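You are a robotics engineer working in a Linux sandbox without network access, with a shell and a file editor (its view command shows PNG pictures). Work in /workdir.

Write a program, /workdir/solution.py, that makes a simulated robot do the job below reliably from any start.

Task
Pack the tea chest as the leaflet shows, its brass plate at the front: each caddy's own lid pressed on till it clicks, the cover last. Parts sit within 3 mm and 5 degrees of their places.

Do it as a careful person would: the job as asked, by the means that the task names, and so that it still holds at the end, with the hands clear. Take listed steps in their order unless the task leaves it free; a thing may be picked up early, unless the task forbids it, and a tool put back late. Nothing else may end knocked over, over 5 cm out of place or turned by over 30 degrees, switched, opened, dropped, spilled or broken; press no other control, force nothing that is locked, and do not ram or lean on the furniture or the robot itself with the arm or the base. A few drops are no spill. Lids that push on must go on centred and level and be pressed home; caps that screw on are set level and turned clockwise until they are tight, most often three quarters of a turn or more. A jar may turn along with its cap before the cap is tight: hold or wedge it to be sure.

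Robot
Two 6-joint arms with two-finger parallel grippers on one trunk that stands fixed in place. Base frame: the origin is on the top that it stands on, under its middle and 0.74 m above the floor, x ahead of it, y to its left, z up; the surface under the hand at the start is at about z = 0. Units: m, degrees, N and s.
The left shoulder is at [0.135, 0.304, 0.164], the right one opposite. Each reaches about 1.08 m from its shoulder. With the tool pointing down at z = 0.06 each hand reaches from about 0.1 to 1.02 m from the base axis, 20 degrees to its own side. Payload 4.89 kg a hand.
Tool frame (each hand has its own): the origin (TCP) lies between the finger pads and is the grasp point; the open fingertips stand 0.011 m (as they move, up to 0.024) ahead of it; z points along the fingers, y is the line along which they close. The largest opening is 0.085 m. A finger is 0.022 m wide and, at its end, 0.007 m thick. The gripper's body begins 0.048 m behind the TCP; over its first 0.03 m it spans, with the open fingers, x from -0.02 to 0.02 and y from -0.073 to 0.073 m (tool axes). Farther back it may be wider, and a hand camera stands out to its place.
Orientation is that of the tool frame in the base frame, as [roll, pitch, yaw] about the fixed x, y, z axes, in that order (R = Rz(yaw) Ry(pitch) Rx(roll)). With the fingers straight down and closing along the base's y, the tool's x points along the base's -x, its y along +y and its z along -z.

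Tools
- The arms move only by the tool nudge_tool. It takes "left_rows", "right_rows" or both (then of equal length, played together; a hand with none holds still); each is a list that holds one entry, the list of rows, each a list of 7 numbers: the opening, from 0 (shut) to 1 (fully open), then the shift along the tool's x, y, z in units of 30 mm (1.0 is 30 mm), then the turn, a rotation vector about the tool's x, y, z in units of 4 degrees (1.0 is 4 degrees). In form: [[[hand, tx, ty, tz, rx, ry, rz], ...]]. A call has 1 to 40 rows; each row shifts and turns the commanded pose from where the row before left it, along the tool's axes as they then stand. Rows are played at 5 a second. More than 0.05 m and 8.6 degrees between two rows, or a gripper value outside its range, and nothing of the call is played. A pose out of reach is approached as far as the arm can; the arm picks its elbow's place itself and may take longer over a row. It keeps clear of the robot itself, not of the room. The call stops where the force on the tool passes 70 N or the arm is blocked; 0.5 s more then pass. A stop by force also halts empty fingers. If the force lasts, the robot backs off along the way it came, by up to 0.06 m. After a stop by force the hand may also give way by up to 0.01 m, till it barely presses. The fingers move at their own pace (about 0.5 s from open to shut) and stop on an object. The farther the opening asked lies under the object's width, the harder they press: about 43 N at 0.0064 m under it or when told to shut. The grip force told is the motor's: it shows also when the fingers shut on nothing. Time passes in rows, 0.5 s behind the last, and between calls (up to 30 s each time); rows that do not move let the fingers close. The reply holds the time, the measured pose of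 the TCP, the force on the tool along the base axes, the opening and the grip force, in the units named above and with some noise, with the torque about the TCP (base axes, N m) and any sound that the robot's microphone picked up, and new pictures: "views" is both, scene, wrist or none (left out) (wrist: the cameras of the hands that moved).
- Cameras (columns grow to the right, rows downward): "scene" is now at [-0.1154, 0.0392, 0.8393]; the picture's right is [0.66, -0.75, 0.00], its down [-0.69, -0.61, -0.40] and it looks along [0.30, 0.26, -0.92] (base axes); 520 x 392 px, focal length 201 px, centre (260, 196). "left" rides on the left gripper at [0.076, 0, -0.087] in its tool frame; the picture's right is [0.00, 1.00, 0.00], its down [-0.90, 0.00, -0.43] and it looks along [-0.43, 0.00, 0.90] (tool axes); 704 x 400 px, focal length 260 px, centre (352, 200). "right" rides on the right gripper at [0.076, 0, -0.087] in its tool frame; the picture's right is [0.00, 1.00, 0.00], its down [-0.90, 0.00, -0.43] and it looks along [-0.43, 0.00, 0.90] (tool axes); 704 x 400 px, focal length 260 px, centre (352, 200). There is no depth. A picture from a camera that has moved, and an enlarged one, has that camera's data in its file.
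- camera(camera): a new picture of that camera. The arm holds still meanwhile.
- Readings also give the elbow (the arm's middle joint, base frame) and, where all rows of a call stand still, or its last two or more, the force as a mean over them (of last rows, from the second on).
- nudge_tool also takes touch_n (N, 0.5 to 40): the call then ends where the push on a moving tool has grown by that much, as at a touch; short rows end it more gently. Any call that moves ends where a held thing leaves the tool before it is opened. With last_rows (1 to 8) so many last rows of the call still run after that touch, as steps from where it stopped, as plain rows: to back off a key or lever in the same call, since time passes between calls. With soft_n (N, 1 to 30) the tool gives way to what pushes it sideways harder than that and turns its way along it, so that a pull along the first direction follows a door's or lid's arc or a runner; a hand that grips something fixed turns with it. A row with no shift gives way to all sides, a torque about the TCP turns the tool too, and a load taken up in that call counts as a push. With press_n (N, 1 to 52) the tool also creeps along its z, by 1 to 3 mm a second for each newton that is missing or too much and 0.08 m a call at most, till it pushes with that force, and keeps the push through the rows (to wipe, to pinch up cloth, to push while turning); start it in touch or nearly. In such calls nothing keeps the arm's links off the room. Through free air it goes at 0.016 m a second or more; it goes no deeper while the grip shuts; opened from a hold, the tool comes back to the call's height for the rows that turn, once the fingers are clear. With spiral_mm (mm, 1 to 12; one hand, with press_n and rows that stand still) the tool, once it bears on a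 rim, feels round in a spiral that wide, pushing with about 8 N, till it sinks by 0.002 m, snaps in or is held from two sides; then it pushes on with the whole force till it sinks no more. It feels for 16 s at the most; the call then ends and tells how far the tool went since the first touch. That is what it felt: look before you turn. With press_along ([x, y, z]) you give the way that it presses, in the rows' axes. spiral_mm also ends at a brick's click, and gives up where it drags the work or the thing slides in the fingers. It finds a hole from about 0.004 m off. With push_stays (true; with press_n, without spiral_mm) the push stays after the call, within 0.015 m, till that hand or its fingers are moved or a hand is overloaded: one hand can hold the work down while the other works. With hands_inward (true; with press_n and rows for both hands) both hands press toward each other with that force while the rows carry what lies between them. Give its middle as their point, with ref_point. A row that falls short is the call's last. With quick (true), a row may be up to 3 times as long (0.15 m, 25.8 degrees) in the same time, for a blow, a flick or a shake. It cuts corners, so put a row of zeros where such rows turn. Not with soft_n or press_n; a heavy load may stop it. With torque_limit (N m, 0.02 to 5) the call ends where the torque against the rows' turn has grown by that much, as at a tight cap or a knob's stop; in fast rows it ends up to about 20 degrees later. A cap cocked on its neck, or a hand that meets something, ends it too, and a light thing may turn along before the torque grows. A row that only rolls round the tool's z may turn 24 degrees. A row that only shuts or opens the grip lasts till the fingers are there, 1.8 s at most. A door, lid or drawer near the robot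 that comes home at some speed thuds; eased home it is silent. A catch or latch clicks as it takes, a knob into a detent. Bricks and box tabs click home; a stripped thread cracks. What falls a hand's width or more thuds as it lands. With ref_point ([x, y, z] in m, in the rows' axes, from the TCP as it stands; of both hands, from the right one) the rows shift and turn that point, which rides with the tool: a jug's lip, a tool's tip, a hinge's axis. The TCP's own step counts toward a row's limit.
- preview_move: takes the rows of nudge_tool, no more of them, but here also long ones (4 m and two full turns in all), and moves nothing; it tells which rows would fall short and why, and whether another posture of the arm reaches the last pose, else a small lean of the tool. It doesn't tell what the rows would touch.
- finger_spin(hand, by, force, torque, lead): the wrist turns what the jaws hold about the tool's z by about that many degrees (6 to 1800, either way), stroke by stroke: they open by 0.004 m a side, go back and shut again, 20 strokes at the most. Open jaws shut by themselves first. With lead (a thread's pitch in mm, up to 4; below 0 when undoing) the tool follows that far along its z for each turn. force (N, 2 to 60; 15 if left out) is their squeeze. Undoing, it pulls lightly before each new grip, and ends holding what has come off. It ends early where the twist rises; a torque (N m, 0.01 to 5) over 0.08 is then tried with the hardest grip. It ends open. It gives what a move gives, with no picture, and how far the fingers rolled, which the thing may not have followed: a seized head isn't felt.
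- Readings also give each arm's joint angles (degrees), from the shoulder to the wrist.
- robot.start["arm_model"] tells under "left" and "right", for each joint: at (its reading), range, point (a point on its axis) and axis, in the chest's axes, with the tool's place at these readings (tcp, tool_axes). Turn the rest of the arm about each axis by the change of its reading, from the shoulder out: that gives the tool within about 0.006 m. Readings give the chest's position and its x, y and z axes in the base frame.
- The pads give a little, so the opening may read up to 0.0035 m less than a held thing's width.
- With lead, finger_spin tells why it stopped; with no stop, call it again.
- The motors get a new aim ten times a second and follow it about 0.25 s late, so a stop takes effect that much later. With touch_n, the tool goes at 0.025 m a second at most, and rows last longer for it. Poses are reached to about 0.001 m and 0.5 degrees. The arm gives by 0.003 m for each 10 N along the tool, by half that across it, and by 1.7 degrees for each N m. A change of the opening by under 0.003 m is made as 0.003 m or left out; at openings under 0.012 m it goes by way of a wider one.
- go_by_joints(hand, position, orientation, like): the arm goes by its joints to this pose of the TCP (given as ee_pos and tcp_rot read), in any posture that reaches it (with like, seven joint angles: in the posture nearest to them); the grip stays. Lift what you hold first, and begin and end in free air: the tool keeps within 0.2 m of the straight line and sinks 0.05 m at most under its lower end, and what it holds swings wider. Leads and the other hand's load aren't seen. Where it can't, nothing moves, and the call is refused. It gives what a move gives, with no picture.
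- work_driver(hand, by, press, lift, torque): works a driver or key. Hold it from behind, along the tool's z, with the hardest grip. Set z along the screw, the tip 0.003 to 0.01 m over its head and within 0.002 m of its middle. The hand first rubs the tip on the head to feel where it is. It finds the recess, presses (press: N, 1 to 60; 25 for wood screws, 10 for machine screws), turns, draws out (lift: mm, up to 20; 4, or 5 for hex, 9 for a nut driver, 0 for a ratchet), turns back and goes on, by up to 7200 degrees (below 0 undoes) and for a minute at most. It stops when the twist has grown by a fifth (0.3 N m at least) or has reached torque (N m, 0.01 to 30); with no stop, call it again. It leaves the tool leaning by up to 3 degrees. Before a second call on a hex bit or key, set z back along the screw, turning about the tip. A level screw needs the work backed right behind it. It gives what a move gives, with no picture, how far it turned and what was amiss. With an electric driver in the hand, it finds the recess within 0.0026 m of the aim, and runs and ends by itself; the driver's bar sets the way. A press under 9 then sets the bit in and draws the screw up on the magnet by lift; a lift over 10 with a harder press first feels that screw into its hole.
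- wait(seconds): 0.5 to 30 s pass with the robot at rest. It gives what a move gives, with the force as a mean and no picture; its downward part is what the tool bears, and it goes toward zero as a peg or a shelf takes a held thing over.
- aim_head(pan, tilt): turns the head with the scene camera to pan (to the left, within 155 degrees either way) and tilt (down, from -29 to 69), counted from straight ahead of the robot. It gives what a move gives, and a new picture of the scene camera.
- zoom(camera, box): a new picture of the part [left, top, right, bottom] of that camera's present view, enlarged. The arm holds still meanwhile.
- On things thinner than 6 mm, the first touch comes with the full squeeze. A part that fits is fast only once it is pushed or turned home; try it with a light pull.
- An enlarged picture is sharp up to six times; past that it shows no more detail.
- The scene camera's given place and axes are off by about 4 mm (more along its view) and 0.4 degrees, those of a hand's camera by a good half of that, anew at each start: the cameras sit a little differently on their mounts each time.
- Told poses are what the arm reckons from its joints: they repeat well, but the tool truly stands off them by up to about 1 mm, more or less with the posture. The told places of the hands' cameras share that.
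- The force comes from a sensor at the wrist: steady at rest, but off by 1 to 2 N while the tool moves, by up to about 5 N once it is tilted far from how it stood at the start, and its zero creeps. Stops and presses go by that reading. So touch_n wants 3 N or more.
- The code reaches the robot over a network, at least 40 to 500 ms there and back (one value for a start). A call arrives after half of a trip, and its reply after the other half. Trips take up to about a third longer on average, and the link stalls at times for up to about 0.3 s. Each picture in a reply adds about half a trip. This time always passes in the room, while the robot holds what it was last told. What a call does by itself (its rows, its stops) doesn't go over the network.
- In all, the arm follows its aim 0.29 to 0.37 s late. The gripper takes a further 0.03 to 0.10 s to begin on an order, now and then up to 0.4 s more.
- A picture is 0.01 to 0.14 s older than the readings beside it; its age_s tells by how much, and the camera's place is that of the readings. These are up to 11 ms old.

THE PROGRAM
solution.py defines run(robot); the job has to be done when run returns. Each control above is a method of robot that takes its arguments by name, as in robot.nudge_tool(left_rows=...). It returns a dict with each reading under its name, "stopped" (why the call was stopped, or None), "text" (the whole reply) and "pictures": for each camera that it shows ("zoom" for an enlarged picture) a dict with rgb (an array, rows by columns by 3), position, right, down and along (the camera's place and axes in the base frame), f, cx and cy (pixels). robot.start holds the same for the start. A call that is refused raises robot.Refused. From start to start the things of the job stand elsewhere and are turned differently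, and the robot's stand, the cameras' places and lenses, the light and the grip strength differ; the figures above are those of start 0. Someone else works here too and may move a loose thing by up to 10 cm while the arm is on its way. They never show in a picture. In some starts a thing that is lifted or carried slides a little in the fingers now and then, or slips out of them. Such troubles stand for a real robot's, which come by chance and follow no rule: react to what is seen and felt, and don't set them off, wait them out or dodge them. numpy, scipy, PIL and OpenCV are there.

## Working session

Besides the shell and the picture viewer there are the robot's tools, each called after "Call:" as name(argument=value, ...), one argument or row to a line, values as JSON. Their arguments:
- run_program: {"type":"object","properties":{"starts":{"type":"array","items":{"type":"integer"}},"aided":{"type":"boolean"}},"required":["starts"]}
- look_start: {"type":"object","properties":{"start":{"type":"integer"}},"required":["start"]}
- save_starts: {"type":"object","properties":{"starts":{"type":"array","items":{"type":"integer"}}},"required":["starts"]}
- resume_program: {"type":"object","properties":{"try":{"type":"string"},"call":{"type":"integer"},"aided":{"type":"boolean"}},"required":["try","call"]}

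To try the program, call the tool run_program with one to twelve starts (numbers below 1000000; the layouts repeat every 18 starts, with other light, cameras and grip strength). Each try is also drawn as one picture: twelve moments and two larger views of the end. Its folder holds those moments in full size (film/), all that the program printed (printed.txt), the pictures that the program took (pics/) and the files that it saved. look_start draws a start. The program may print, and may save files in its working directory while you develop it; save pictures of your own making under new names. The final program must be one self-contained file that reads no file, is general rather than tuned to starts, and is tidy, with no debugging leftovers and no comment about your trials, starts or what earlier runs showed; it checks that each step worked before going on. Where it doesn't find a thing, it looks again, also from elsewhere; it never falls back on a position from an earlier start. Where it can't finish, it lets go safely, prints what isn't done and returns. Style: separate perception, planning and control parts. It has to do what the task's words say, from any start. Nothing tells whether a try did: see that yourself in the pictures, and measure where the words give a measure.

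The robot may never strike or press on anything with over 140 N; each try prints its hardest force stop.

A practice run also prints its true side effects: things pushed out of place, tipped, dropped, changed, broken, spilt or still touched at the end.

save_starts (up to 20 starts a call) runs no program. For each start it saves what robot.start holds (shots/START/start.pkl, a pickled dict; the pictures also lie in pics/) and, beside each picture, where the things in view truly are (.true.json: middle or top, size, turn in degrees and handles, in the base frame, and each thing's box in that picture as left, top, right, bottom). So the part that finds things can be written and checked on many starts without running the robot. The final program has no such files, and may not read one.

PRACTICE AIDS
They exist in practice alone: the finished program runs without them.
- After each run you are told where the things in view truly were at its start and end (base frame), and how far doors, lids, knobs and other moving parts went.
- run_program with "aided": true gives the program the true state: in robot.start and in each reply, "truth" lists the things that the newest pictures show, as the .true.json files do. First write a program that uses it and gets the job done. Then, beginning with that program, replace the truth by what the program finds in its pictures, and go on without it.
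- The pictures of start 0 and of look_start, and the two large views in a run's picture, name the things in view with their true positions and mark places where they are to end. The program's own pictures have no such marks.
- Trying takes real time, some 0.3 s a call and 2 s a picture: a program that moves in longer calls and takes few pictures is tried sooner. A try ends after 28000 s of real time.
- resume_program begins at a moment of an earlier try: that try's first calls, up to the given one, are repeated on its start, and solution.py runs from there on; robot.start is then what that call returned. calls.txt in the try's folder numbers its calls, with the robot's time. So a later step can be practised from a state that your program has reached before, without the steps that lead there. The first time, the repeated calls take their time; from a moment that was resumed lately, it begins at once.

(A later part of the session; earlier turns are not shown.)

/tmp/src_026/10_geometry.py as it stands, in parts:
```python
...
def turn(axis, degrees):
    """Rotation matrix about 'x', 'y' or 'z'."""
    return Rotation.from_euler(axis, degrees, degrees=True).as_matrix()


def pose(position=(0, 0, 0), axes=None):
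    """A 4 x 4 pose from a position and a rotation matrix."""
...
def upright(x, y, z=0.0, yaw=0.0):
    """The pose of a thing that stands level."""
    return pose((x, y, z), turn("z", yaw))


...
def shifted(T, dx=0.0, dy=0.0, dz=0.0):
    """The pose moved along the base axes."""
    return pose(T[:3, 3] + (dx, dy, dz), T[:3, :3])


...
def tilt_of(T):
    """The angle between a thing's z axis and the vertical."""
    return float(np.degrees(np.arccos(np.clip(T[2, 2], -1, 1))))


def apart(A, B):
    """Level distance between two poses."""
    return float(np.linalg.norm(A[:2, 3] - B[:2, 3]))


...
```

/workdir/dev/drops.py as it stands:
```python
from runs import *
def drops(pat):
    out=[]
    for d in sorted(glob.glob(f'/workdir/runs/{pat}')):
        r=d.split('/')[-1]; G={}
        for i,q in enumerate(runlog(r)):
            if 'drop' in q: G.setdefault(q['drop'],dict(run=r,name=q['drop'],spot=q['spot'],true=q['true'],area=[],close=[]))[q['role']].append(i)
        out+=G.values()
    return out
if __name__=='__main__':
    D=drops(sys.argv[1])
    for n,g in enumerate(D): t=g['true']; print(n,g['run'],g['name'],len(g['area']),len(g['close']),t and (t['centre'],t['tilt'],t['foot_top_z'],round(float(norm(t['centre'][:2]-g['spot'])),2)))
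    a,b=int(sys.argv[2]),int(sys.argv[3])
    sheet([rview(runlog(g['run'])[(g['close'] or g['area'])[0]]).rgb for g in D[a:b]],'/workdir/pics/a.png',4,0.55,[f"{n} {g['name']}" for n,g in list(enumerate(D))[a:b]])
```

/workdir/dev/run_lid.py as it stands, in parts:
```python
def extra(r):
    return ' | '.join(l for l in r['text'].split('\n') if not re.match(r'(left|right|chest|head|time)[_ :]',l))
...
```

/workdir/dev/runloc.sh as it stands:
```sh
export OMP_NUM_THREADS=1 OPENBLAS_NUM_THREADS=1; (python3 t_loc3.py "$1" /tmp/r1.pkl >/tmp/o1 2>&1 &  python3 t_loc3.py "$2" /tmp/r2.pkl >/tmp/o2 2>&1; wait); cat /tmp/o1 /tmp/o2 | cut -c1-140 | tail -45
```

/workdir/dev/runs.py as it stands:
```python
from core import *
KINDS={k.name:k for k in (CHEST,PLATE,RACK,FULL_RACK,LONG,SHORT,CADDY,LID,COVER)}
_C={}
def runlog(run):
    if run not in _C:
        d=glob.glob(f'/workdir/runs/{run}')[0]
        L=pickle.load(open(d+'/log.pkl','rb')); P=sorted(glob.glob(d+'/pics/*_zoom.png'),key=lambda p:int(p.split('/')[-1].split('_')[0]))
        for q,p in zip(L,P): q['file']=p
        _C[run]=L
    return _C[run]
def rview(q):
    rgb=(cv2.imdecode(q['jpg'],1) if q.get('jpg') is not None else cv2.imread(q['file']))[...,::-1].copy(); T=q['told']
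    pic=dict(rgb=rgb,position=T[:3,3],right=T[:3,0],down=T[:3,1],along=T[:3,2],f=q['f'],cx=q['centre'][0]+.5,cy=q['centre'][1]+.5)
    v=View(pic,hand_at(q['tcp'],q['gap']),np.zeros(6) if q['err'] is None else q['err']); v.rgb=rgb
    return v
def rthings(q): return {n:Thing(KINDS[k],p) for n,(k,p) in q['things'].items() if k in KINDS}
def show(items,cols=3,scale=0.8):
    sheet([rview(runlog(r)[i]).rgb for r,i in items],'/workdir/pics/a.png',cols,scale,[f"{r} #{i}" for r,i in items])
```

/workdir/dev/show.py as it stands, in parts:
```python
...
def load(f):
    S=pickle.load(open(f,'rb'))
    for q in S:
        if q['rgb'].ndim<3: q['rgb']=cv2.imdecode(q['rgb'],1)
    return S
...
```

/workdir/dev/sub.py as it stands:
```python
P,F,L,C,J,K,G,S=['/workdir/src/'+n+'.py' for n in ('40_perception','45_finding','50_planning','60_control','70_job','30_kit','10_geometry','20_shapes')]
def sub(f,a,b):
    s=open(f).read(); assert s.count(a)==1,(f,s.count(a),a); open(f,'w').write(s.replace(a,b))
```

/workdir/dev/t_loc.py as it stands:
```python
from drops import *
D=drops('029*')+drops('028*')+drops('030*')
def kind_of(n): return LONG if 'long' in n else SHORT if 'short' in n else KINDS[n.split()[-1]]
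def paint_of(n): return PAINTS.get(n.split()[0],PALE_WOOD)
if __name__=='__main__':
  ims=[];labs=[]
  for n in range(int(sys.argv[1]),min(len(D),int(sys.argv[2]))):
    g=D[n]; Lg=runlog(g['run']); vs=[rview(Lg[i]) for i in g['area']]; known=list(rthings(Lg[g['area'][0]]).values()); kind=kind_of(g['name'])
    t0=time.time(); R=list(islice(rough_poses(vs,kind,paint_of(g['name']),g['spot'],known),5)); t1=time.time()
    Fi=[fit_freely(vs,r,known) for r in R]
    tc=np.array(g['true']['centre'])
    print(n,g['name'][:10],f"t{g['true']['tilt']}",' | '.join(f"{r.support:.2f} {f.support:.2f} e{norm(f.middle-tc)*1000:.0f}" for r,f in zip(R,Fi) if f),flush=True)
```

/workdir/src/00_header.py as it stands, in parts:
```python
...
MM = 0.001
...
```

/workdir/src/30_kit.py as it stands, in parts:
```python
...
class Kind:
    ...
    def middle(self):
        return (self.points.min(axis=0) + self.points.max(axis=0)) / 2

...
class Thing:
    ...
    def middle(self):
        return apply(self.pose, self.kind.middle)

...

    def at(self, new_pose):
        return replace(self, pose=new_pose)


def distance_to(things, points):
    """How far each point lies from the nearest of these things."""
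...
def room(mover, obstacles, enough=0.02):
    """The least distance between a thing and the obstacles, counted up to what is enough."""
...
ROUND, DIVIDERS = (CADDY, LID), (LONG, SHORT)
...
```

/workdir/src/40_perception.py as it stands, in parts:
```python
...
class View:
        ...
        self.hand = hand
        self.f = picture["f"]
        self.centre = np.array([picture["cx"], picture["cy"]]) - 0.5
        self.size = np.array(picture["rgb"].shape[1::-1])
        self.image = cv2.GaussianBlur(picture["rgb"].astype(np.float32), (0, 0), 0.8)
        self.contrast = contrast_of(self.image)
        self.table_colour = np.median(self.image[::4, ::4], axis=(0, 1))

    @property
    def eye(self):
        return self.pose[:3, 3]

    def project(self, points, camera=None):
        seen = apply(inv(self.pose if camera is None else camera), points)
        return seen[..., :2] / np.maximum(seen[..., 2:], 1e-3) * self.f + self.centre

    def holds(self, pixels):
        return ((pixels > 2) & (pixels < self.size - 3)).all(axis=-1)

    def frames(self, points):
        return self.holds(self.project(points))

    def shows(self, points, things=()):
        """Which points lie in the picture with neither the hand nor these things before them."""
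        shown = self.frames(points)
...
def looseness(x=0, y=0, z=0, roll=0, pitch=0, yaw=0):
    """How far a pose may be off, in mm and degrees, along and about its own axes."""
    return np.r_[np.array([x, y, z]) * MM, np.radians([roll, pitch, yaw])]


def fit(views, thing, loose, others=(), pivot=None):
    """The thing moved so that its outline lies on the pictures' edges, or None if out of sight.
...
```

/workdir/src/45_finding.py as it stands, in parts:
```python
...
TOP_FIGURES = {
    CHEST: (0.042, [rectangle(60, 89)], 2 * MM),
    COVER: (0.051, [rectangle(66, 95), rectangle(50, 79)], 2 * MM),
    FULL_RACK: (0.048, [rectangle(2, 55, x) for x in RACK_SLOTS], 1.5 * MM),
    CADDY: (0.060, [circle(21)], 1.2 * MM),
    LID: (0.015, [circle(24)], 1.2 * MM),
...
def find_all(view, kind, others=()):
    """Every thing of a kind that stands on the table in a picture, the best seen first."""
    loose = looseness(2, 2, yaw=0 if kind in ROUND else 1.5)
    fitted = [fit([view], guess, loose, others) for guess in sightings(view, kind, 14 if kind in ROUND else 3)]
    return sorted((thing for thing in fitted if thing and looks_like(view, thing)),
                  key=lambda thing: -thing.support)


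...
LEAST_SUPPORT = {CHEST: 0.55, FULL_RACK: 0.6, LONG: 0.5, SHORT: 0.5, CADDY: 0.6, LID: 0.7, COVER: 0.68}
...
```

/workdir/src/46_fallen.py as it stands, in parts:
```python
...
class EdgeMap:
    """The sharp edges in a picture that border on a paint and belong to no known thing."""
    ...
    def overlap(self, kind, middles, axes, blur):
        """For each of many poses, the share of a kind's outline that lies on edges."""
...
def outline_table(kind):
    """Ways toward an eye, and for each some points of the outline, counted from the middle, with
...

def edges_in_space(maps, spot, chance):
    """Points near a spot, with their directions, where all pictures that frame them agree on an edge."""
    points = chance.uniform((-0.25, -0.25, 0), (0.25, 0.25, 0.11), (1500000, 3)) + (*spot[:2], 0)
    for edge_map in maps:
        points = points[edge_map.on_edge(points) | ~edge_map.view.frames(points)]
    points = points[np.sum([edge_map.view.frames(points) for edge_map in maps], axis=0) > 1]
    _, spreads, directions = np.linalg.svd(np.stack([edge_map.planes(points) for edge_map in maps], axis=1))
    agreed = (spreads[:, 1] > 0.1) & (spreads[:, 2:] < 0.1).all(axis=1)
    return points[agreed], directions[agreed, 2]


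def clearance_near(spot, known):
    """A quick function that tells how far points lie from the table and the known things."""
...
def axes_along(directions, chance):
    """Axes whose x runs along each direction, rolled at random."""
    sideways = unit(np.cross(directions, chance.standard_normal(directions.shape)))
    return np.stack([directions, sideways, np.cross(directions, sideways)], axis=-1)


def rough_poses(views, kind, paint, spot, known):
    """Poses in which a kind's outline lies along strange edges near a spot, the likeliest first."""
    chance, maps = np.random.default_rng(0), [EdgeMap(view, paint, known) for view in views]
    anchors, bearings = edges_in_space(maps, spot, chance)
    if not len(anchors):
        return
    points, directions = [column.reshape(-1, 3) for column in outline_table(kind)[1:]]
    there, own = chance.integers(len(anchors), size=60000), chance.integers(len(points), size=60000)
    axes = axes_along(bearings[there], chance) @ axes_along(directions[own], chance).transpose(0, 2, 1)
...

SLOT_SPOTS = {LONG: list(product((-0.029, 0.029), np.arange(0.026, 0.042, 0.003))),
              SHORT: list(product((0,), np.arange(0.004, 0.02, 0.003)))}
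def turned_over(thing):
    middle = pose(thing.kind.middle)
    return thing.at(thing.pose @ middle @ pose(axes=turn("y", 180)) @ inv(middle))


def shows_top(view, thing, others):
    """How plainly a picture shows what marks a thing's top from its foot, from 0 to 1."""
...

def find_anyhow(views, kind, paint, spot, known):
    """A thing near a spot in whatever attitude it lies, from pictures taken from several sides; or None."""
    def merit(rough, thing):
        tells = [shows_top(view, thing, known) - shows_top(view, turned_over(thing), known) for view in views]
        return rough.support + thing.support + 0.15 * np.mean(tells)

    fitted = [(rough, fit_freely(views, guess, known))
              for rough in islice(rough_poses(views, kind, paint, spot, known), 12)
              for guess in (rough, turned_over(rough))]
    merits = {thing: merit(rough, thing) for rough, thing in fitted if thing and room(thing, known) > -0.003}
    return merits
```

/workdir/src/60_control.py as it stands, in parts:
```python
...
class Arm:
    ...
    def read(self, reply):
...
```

View /workdir/pics/a.png

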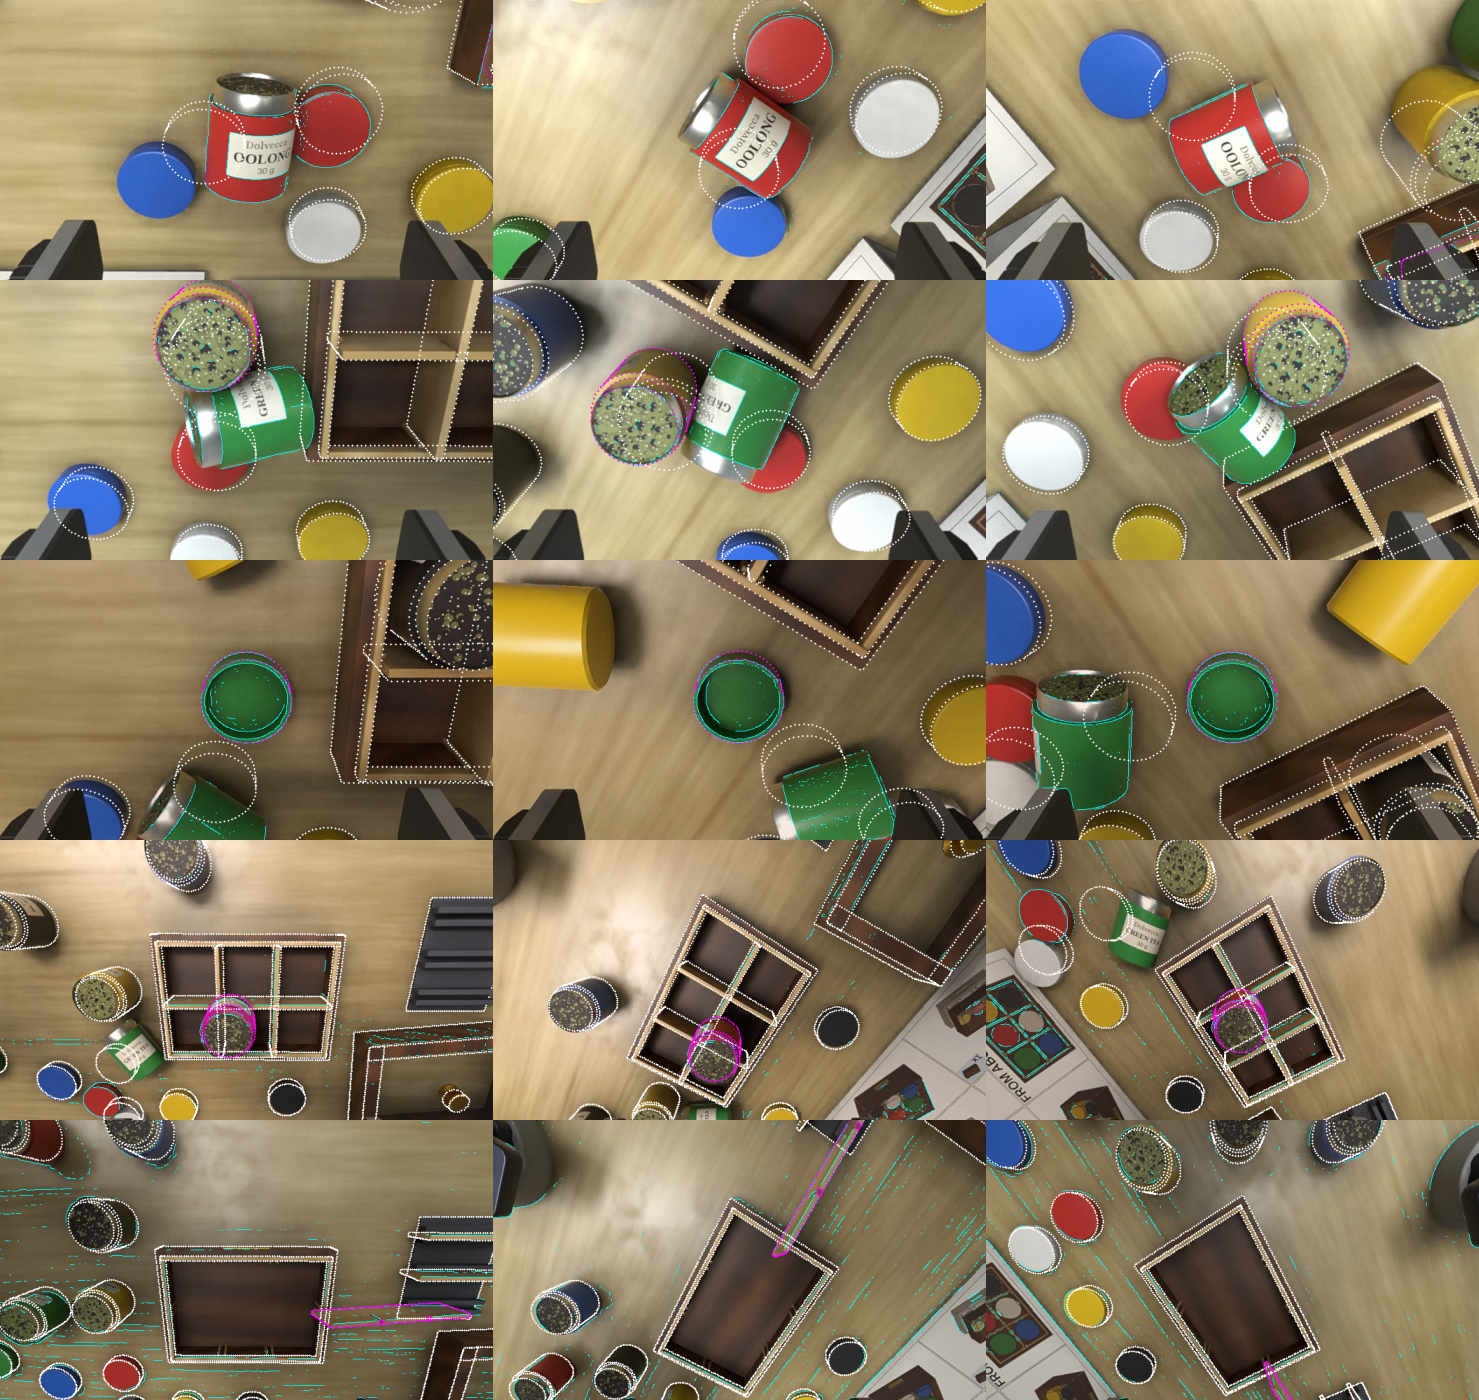

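```bash
cd /workdir/dev; python3 - <<'E' 2>&1 | cut -c1-220 | head -60
from drops import *
import json
p=sorted(glob.glob('/workdir/shots/*/start.pkl'))
S=pickle.load(open(p[0],'rb')); m=S['arm_model']['left']
print(type(m), list(m)[:8] if isinstance(m,dict) else len(m))
for j in (m['joints'] if 'joints' in m else m): print(j)
print(m.get('tcp'))
seen={}
for d in sorted(glob.glob('/workdir/runs/02[89]*')+glob.glob('/workdir/runs/030*')+glob.glob('/workdir/runs/021*')):
    r=d.split('/')[-1]; s=int(r.split('start')[1])%18
    try: Lg=pickle.load(open(d+'/log.pkl','rb'))
    except Exception: continue
    for q in Lg:
        for t in q['truth'] or []:
            if not any(k in t['name'] for k in ('caddy','divider','cover','chest')): seen.setdefault(s,{})[t['name']]=t
for s in sorted(seen): print(s,'; '.join(f"{n[:9]} {t['centre'][0]:.2f},{t['centre'][1]:.2f} h{t['foot_top_z'][1]:.2f}"+(f" {t['size']} y{t['yaw']}" if 'leaf' in n else '') for n,t in seen[s].items() if 'foot_top_z' in t))
E
```

```text
<class 'dict'> ['at', 'range', 'point', 'axis', 'slides', 'tcp', 'tool_axes']
at
range
point
axis
slides
tcp
tool_axes
[0.5338, 0.5655, 0.1102]
2 china cup 0.20,-0.07 h0.05; tea strai 0.45,-0.22 h0.07; leaflet 0.60,0.44 h0.27 [0.42, 0.193, 0.265] y-91.0
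7 china cup 0.20,-0.02 h0.05; tea strai 0.45,-0.17 h0.07
```

```bash
cd /workdir/dev; python3 - <<'E' 2>&1 | cut -c1-260 | head -60
from drops import *
import json
p=sorted(glob.glob('/workdir/shots/*/start.pkl'))
S=pickle.load(open(p[0],'rb')); m=S['arm_model']['left']
for a,r,pt,ax in zip(m['at'],m['range'],m['point'],m['axis']): print(a,r,pt,ax)
for d in p:
    s=d.split('/')[-2]; seen={}
    for f in glob.glob(d.replace('start.pkl','')+'/**/*.true.json',recursive=True):
        J=json.load(open(f)); J=J if isinstance(J,list) else J.get('things',[])
        for t in J:
            if not any(k in t['name'] for k in ('caddy','divider','cover','chest')): seen[t['name']]=t
    print(s,'; '.join(f"{n[:7]} {t['centre'][0]:.2f},{t['centre'][1]:.2f}"+(f" {t['size'][1]} y{t['yaw']}" if 'leaf' in n else '') for n,t in seen.items() if 'centre' in t))
E
```

```text
-32.78 [-170.0, 170.0] [0.06, 0.42, 0.0] [0.0, 0.0, -1.0]
-1.08 [-95.0, 112.0] [0.1347, 0.304, 0.0] [-0.5414, 0.8408, 0.0]
0.0 [0.0, 0.0] [0.1347, 0.304, 0.0] [0.0, 0.0, 0.0]
101.76 [2.0, 164.0] [0.0571, 0.4098, 0.425] [-0.5414, 0.8408, 0.0]
100.66 [-66.0, 273.0] [0.381, 0.6184, 0.3523] [0.5414, -0.8408, 0.0]
89.95 [-170.0, 170.0] [0.4497, 0.5116, 0.3523] [0.8408, 0.5414, -0.0004]
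-32.82 [-175.0, 175.0] [0.5338, 0.5656, 0.2523] [-0.0001, 0.0009, 1.0]
0 
1 
10 
11 
12 
13 
14 
15 
16 
17 
2 
3 
4 
5 
6 
7 
8 
9 
```

```bash
cd /workdir; ls shots/0 shots/0/* | head -12; python3 - <<'E' 2>&1 | cut -c1-200 | head -30
import glob,json
for s in range(18):
    seen={}
    for f in glob.glob(f'/workdir/shots/{s}/**/*true*',recursive=True):
        J=json.load(open(f))
        if isinstance(J,dict): J=next(v for v in J.values() if isinstance(v,list))
        for t in J:
            if isinstance(t,dict): seen[t.get('name')]=t
    if s==0: print(list(seen.values())[:1])
    print(s,'; '.join(f"{n[:7]} {t['centre'][0]:.2f},{t['centre'][1]:.2f}"+(f" {t['size'][1]}" if 'leaf' in n else '') for n,t in seen.items() if 'centre' in t and not any(k in n for k in ('caddy','short'))))
E
```

```text
shots/0/start.pkl

shots/0:
pics
start.pkl

shots/0/pics:
000_left.json
000_left.png
000_left.true.json
000_right.json
000_right.png
[{'name': 'long divider', 'centre': [0.237, 0.62, 0.026], 'size': [0.169, 0.004, 0.044], 'yaw': -90.0, 'tilt': 0, 'foot_top_z': [0.004, 0.048]}]
0 long di 0.24,0.62; chest c 0.34,0.67
1 long di 0.29,0.62; chest c 0.41,0.61
2 long di 0.29,0.62; chest c 0.38,0.65
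3 long di 0.29,0.22; chest c 0.39,0.25
4 long di 0.29,0.22; chest c 0.40,0.22
5 long di 0.29,0.22; chest c 0.38,0.33
6 long di 0.29,0.22; chest c 0.37,0.20
7 long di 0.29,0.67; chest c 0.39,0.64
8 long di 0.34,0.27; chest c 0.44,0.26
9 long di 0.34,0.67; chest c 0.43,0.67
10 long di 0.29,0.22; chest c 0.39,0.22
11 long di 0.34,0.27; chest c 0.42,0.28
12 long di 0.34,0.27; chest c 0.43,0.26
13 long di 0.29,0.67; chest c 0.41,0.68
14 long di 0.34,0.27; chest c 0.45,0.27
15 long di 0.34,0.27; chest c 0.43,0.26
16 long di 0.29,0.22; chest c 0.38,0.22
17 long di 0.29,0.22; chest c 0.41,0.24
```

```bash
cd /workdir/dev; python3 - <<'E'
from sub import *
FA='/workdir/src/46_fallen.py'
s=open(FA).read()
a=s.index('def rough_poses'); b=s.index('SLOT_SPOTS = ')
s=s[:a]+'''def rough_poses(maps, kind, spot, radius, known):
    """Poses near a spot in which a kind rests on something with its outline on edges, the likeliest first."""
    chance = np.random.default_rng(0)
    anchors, bearings = edges_in_space(maps, spot, radius + kind.radius, chance)
    if not len(anchors):
        return
    clearance = clearance_near(spot, known)
    hull = kind.points[::1 + len(kind.points) // 60] - kind.middle

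    def scores(middles, axes, blur):
        gaps = clearance(middles[:, None] + hull @ axes.transpose(0, 2, 1)).min(axis=1)
        return (np.mean([edge_map.overlap(kind, middles, axes, blur) for edge_map in maps], axis=0)
                - 20 * np.clip(np.abs(gaps) - 0.003, 0, 0.015))

    points, directions = [column.reshape(-1, 3) for column in outline_table(kind)[1:]]
    there, own = chance.integers(len(anchors), size=80000), chance.integers(len(points), size=80000)
    axes = axes_along(bearings[there], chance) @ axes_along(directions[own], chance).transpose(0, 2, 1)
    middles = anchors[there] - np.einsum("nij,nj->ni", axes, points[own])
    ranked = np.argsort(-scores(middles, axes, 4))[:4000]
    best = ranked[np.unique(np.rint(middles[ranked] / (7 * MM)), axis=0, return_index=True)[1]]
    best = ranked[np.isin(ranked, best)][:700]
    middles, axes = middles[best], axes[best]
    for width in np.geomspace(4, 0.7, 70):
        shifts, turns = width * MM * chance.standard_normal((2, *middles.shape))
        tried = middles + 0.5 * shifts, Rotation.from_rotvec(0.7 * turns / kind.radius).as_matrix() @ axes
        better = scores(*tried, 1 + width) > scores(middles, axes, 1 + width)
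        middles[better], axes[better] = tried[0][better], tried[1][better]
    taken = []
    for index in np.argsort(-scores(middles, axes, 1.7)):
        thing = Thing(kind, pose(middles[index], axes[index]) @ pose(-kind.middle))
        if room(thing, known) > -0.004 and all(distance_to([other], thing.points).max() > 0.006 for other in taken):
            taken.append(thing)
            yield thing


def fit_freely(views, thing, others):
    """The thing fitted to pictures from several sides, free to shift and to turn any way."""
    angle = np.degrees(2 * MM / thing.kind.radius)
    roll, spin = angle * (2 if thing.kind in DIVIDERS else 1), 0 if thing.kind in ROUND else angle
    return fit(views, thing, looseness(1.5, 1.5, 1.5, angle, roll, spin), others, thing.pose @ pose(thing.kind.middle))


def fit_level(views, thing, others):
    """The thing fitted as lying on one of its sides, or None if it is tilted too far for that."""
    axes = thing.pose[:3, :3]
    if thing.kind in ROUND:
        axes = axes @ turn("z", np.degrees(np.arctan2(axes[2, 1], axes[2, 0])))
    steepest = np.argmax(np.abs(axes[2]))
    if abs(axes[2, steepest]) < 0.95:
        return None
    righting, _ = Rotation.align_vectors([(0, 0, np.sign(axes[2, steepest]))], [axes[:, steepest]])
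    guess = thing.at(pose(thing.middle, righting.as_matrix() @ axes) @ pose(-thing.kind.middle))
    foot = guess.points[:, 2].min()
    on_table = foot < 0.003
    guess = guess.at(shifted(guess.pose, dz=-foot * on_table))
    spin = 0 if thing.kind in ROUND and steepest == 2 else np.degrees(1.5 * MM / thing.kind.radius)
    return fit(views, guess, looseness(2, 2, 0 if on_table else 2, yaw=spin), others, pose(guess.middle))


'''+s[b:]
a=s.index('def find_anyhow')
s=s[:a]+'''def find_anyhow(views, lost, paint, radius, known):
    """A thing near where it was, in whatever attitude, from pictures taken from several sides; or None."""
    maps = [EdgeMap(view, paint, known) for view in views]

    def merit(thing):
        if thing is None or room(thing, known) < -0.003:
            return -np.inf
        overlaps = [edge_map.overlap(thing.kind, thing.middle[None], thing.pose[None, :3, :3], 1.7) for edge_map in maps]
        tells = [shows_top(view, thing, known) - shows_top(view, turned_over(thing), known) for view in views]
        return thing.support + np.mean(overlaps) + 0.15 * np.mean(tells) + 0.06 * thing.lies_level + 0.02 * thing.stands

    guesses = [lost, *islice(rough_poses(maps, lost.kind, lost.middle, radius, known), 12)]
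    if lost.kind in TOP_FIGURES:
        guesses += [thing for thing in find_all(views[0], lost.kind, known) if apart(thing.pose, lost.pose) < radius]
    fitted = [fitting(views, way, known) for guess in guesses for way in (guess, turned_over(guess))
              for fitting in (fit_freely, fit_level)]
    best = max(fitted, key=merit)
    find_anyhow.M = {t: merit(t) for t in fitted if t}
    return replace(lost, pose=best.pose, support=best.support) if merit(best) > 0.8 else None
'''
s=s.replace('''def edges_in_space(maps, spot, chance):''','''def edges_in_space(maps, spot, radius, chance):''').replace("chance.uniform((-0.25, -0.25, 0), (0.25, 0.25, 0.11), (1500000, 3))","chance.uniform((-radius, -radius, 0), (radius, radius, 0.12), (1500000, 3))")
open(FA,'w').write(s)
sub(K,'''    def at(self, new_pose):''','''    @property
    def lies_level(self):
        return np.abs(self.pose[2, :3]).max() > 0.99999

    @property
    def stands(self):
        return self.pose[2, 2] > 0.99999

    def at(self, new_pose):''')
E
cat > t_loc3.py <<'E'
from t_loc import *
RES={}; extra={}
def desc(b,tc):
    M=find_anyhow.M
    if not b: return f'none {max(M.values(),default=0):.2f}'
    wrong=[m for t,m in M.items() if norm(t.middle-b.middle)>.008]; flip=[m for t,m in M.items() if norm(t.middle-b.middle)<.015 and t.pose[:3,2]@b.pose[:3,2]<-.8]
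    return f"m{max(M.values()):.2f} s{b.support:.2f} e{norm(b.middle-tc)*1000:3.0f} t{tilt_of(b.pose):3.0f} n{max(wrong,default=0):.2f} f{max(flip,default=0):.2f}"
for n in eval(sys.argv[1]):
    g=D[n]; Lg=runlog(g['run']); kind=kind_of(g['name']); tc=np.array(g['true']['centre']); out=[]; b=None
    for role,spot,rad in (('area',np.r_[g['spot'],0],.2),('close',tc+(.004,-.003,0),.05)):
        vs=[rview(Lg[i]) for i in g[role]]; W=rthings(Lg[g[role][0]]); packed=Lg[g[role][0]]['packed']; astray=[]
        if len(vs)<2: out.append('few'); continue
        W.update(extra.get(g['run'],{}))
        for k in list(W):
            if k not in packed and sum(v.shows(W[k].points).mean()>.8 for v in vs)>=2 and W[k].stands:
                f=fit(vs,W[k],looseness(3,3,yaw=0 if W[k].kind in ROUND else 2),[t for j,t in W.items() if j!=k])
                if f and f.support>LEAST_SUPPORT.get(W[k].kind,.55): W[k]=f
                else: astray.append(k)
        lost=b if b and norm(b.middle-tc)<.02 else Thing(kind,upright(*spot[:2]))
        b=find_anyhow(vs,lost,paint_of(g['name']),rad,[t for k,t in W.items() if k not in astray]); out.append(desc(b,tc)+' '+','.join(a[:3]+a.split()[-1][0] for a in astray))
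    if b: extra.setdefault(g['run'],{})[g['name']]=b; RES[n]=(g['name'],b.pose,{k:(t.kind.name,t.pose) for k,t in W.items()},packed)
    print(n,g['name'][:7],f"t{g['true']['tilt']}",' | '.join(out),flush=True)
pickle.dump(RES,open(sys.argv[2],'wb'))
E
bash runloc.sh 'range(0,21)' 'range(21,41)'
```

```text
Still running in the background as job /tmp/bash_jobs.1000/fd74dbec59d3 (pid 2572).
```

```bash
cd /workdir; ls; wc -l src/*.py; cat /tmp/bash_jobs.1000/fd74dbec59d3/rc 2>/dev/null; ps aux | grep python | head; cut -c1-200 /tmp/o1 | tail -25; cut -c1-200 /tmp/o2 | tail -25
```

```text
__pycache__
dev
mos.py
pics
runs
shots
solution.py
src
start0
   21 src/00_header.py
   72 src/10_geometry.py
  105 src/20_shapes.py
  132 src/30_kit.py
  207 src/40_perception.py
  253 src/45_finding.py
  223 src/46_fallen.py
  247 src/50_planning.py
  229 src/60_control.py
  466 src/70_job.py
 1955 total
0
agent     2714  0.0  0.0   4320  2648 ?        S    03:14   0:00 grep python
0 long di t108 m1.79 s0.93 e  2 t110 n1.28 f1.40  | m1.81 s0.91 e  2 t109 n1.31 f1.54 blal
1 first s t1 m1.35 s0.80 e  2 t  4 n1.26 f1.29  | m1.33 s0.81 e  2 t  0 n1.26 f1.26 
2 second  t43 m1.29 s0.75 e  4 t 39 n1.28 f1.06  | m1.36 s0.81 e  2 t 39 n1.31 f1.06 
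3 long di t89 m1.84 s0.91 e  2 t 92 n1.37 f1.49 racr | m1.67 s0.83 e  3 t 95 n1.30 f1.30 
4 first s t32 m1.70 s0.89 e  1 t 32 n1.23 f1.40  | m1.74 s0.93 e  1 t 31 n1.18 f1.45 
5 second  t90 m1.72 s0.93 e  2 t 96 n1.30 f1.44  | m1.68 s0.86 e  2 t 96 n1.33 f1.44 
6 long di t90 m1.86 s0.90 e  1 t 90 n1.29 f1.53 blal | m1.78 s0.86 e  1 t 90 n1.32 f1.46 blal
7 first s t75 m1.71 s0.91 e  2 t 72 n1.51 f1.43  | m1.65 s0.90 e  1 t 75 n1.15 f1.43 
8 second  t90 m1.75 s0.79 e  2 t 90 n1.29 f1.49  | m1.70 s0.92 e  2 t 89 n1.03 f1.47 
9 long di t15 m1.05 s0.54 e180 t 47 n1.03 f0.76  | m1.48 s0.84 e  1 t 15 n1.25 f1.37 
10 first s t90 m1.77 s0.87 e  2 t 97 n1.26 f1.51  | m1.83 s0.95 e  2 t 90 n1.17 f1.56 
11 second  t90 m1.84 s0.92 e  2 t 90 n0.43 f1.57  | m1.83 s0.91 e  2 t 90 n1.24 f1.59 
12 first s t0 m1.38 s0.79 e  1 t  0 n1.21 f1.37  | m1.52 s0.88 e  1 t  0 n1.31 f1.26 
13 second  t90 m1.75 s0.87 e  3 t 83 n1.09 f1.50  | m1.84 s0.93 e  1 t 90 n1.18 f1.57 
14 long di t0 m1.29 s0.72 e 12 t175 n1.27 f1.25  | m1.34 s0.71 e  1 t  0 n1.22 f1.29 
15 first s t95 m1.86 s0.97 e  2 t 98 n1.19 f1.62 blal | m1.83 s0.94 e  1 t 93 n1.13 f1.56 blal
16 second  t80 m1.79 s0.94 e  2 t 77 n1.13 f1.54  | m1.70 s0.87 e  1 t 80 n1.15 f1.50 
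17 long di t0 m1.30 s0.74 e  7 t  9 n1.26 f1.18  | m1.35 s0.73 e  8 t 13 n1.25 f1.30 
18 first s t55 m1.29 s0.73 e  1 t 47 n1.19 f1.08  | m1.62 s0.90 e  1 t 55 n1.09 f1.34 
19 second  t144 m1.71 s0.92 e  1 t145 n0.91 f1.43  | m1.80 s0.95 e  1 t145 n1.14 f1.53 
20 second  t0 m1.33 s0.81 e  2 t  4 n1.24 f1.27  | m1.42 s0.86 e  1 t  0 n1.24 f1.26 
21 long di t46 m1.48 s0.80 e  2 t 41 n1.12 f1.30  | m1.39 s0.72 e  3 t 41 n1.19 f1.27 
22 first s t90 m1.77 s0.92 e  1 t 93 n1.26 f1.62  | m1.66 s0.86 e  1 t 90 n1.37 f1.36 
23 second  t81 m1.70 s0.89 e  1 t 77 n0.29 f1.44  | m1.69 s0.91 e  1 t 82 n1.18 f1.44 
24 second  t90 m1.92 s0.95 e  1 t 90 n0.21 f1.67  | m1.74 s0.86 e  1 t 94 n1.41 f1.47 
25 second  t7 m1.65 s0.84 e 82 t 32 n1.11 f1.34  | m1.58 s0.90 e 83 t 32 n1.37 f1.21 
26 green c t0 m1.46 s0.74 e  2 t  0 n1.11 f1.00  | m1.68 s0.92 e  2 t  0 n1.12 f1.12 
27 red cad t90 m1.11 s0.87 e283 t  0 n0.96 f0.69 yelc,redl | m1.10 s0.81 e  2 t 90 n0.91 f0.91 redl,blul
28 yellow  t0 m1.52 s0.83 e  3 t  0 n1.25 f1.23 redl,blul,grec | m1.52 s0.85 e  2 t  0 n1.02 f1.02 redl,grec
29 green l t180 m1.49 s0.73 e146 t180 n1.21 f1.23 redl,blul,grec | m1.75 s0.91 e  1 t180 n0.80 f1.48 
30 green c t71 none 0.68  | m1.38 s0.86 e 49 t  0 n1.17 f0.52 yelc,redl
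31 red cad t90 m1.07 s0.82 e224 t  0 n1.03 f0.68 yelc,redl | few
32 yellow  t141 m1.45 s0.91 e  1 t142 n1.07 f0.96 redl,grec,redc | m1.41 s0.86 e  1 t142 n1.05 f1.05 
33 white c t90 m1.35 s0.81 e  1 t 88 n1.07 f1.03 grec,redc | m1.32 s0.83 e  1 t 90 n1.15 f1.15 
34 green c t90 m1.05 s0.80 e296 t  0 n0.66 f0.66 blul | m1.34 s0.81 e  1 t 90 n1.01 f0.98 
35 red cad t0 m1.41 s0.83 e  1 t  0 n1.14 f1.18 blul | m1.57 s0.92 e  1 t  0 n1.12 f1.12 blul
36 green c t90 m1.09 s0.85 e200 t  0 n1.06 f0.71 redl | m1.40 s0.91 e 68 t  0 n1.27 f-inf redl,whil
37 red cad t0 m1.09 s0.85 e157 t  0 n1.09 f0.73 redl | m1.51 s0.91 e  2 t  0 n1.14 f1.14 
38 yellow  t90 m1.36 s0.84 e  1 t 90 n1.16 f0.96 redl,grec | m1.28 s0.88 e  1 t 90 n1.13 f1.13 grec
39 blue ca t90 m1.47 s0.85 e  1 t 90 n1.06 f1.06 grec | m1.41 s0.89 e  1 t 90 n1.06 f1.06 
40 green l t180 m1.08 s0.93 e131 t  0 n1.03 f1.06 redl,redc | m1.85 s0.96 e  1 t180 n1.19 f1.57 redl,grec
```

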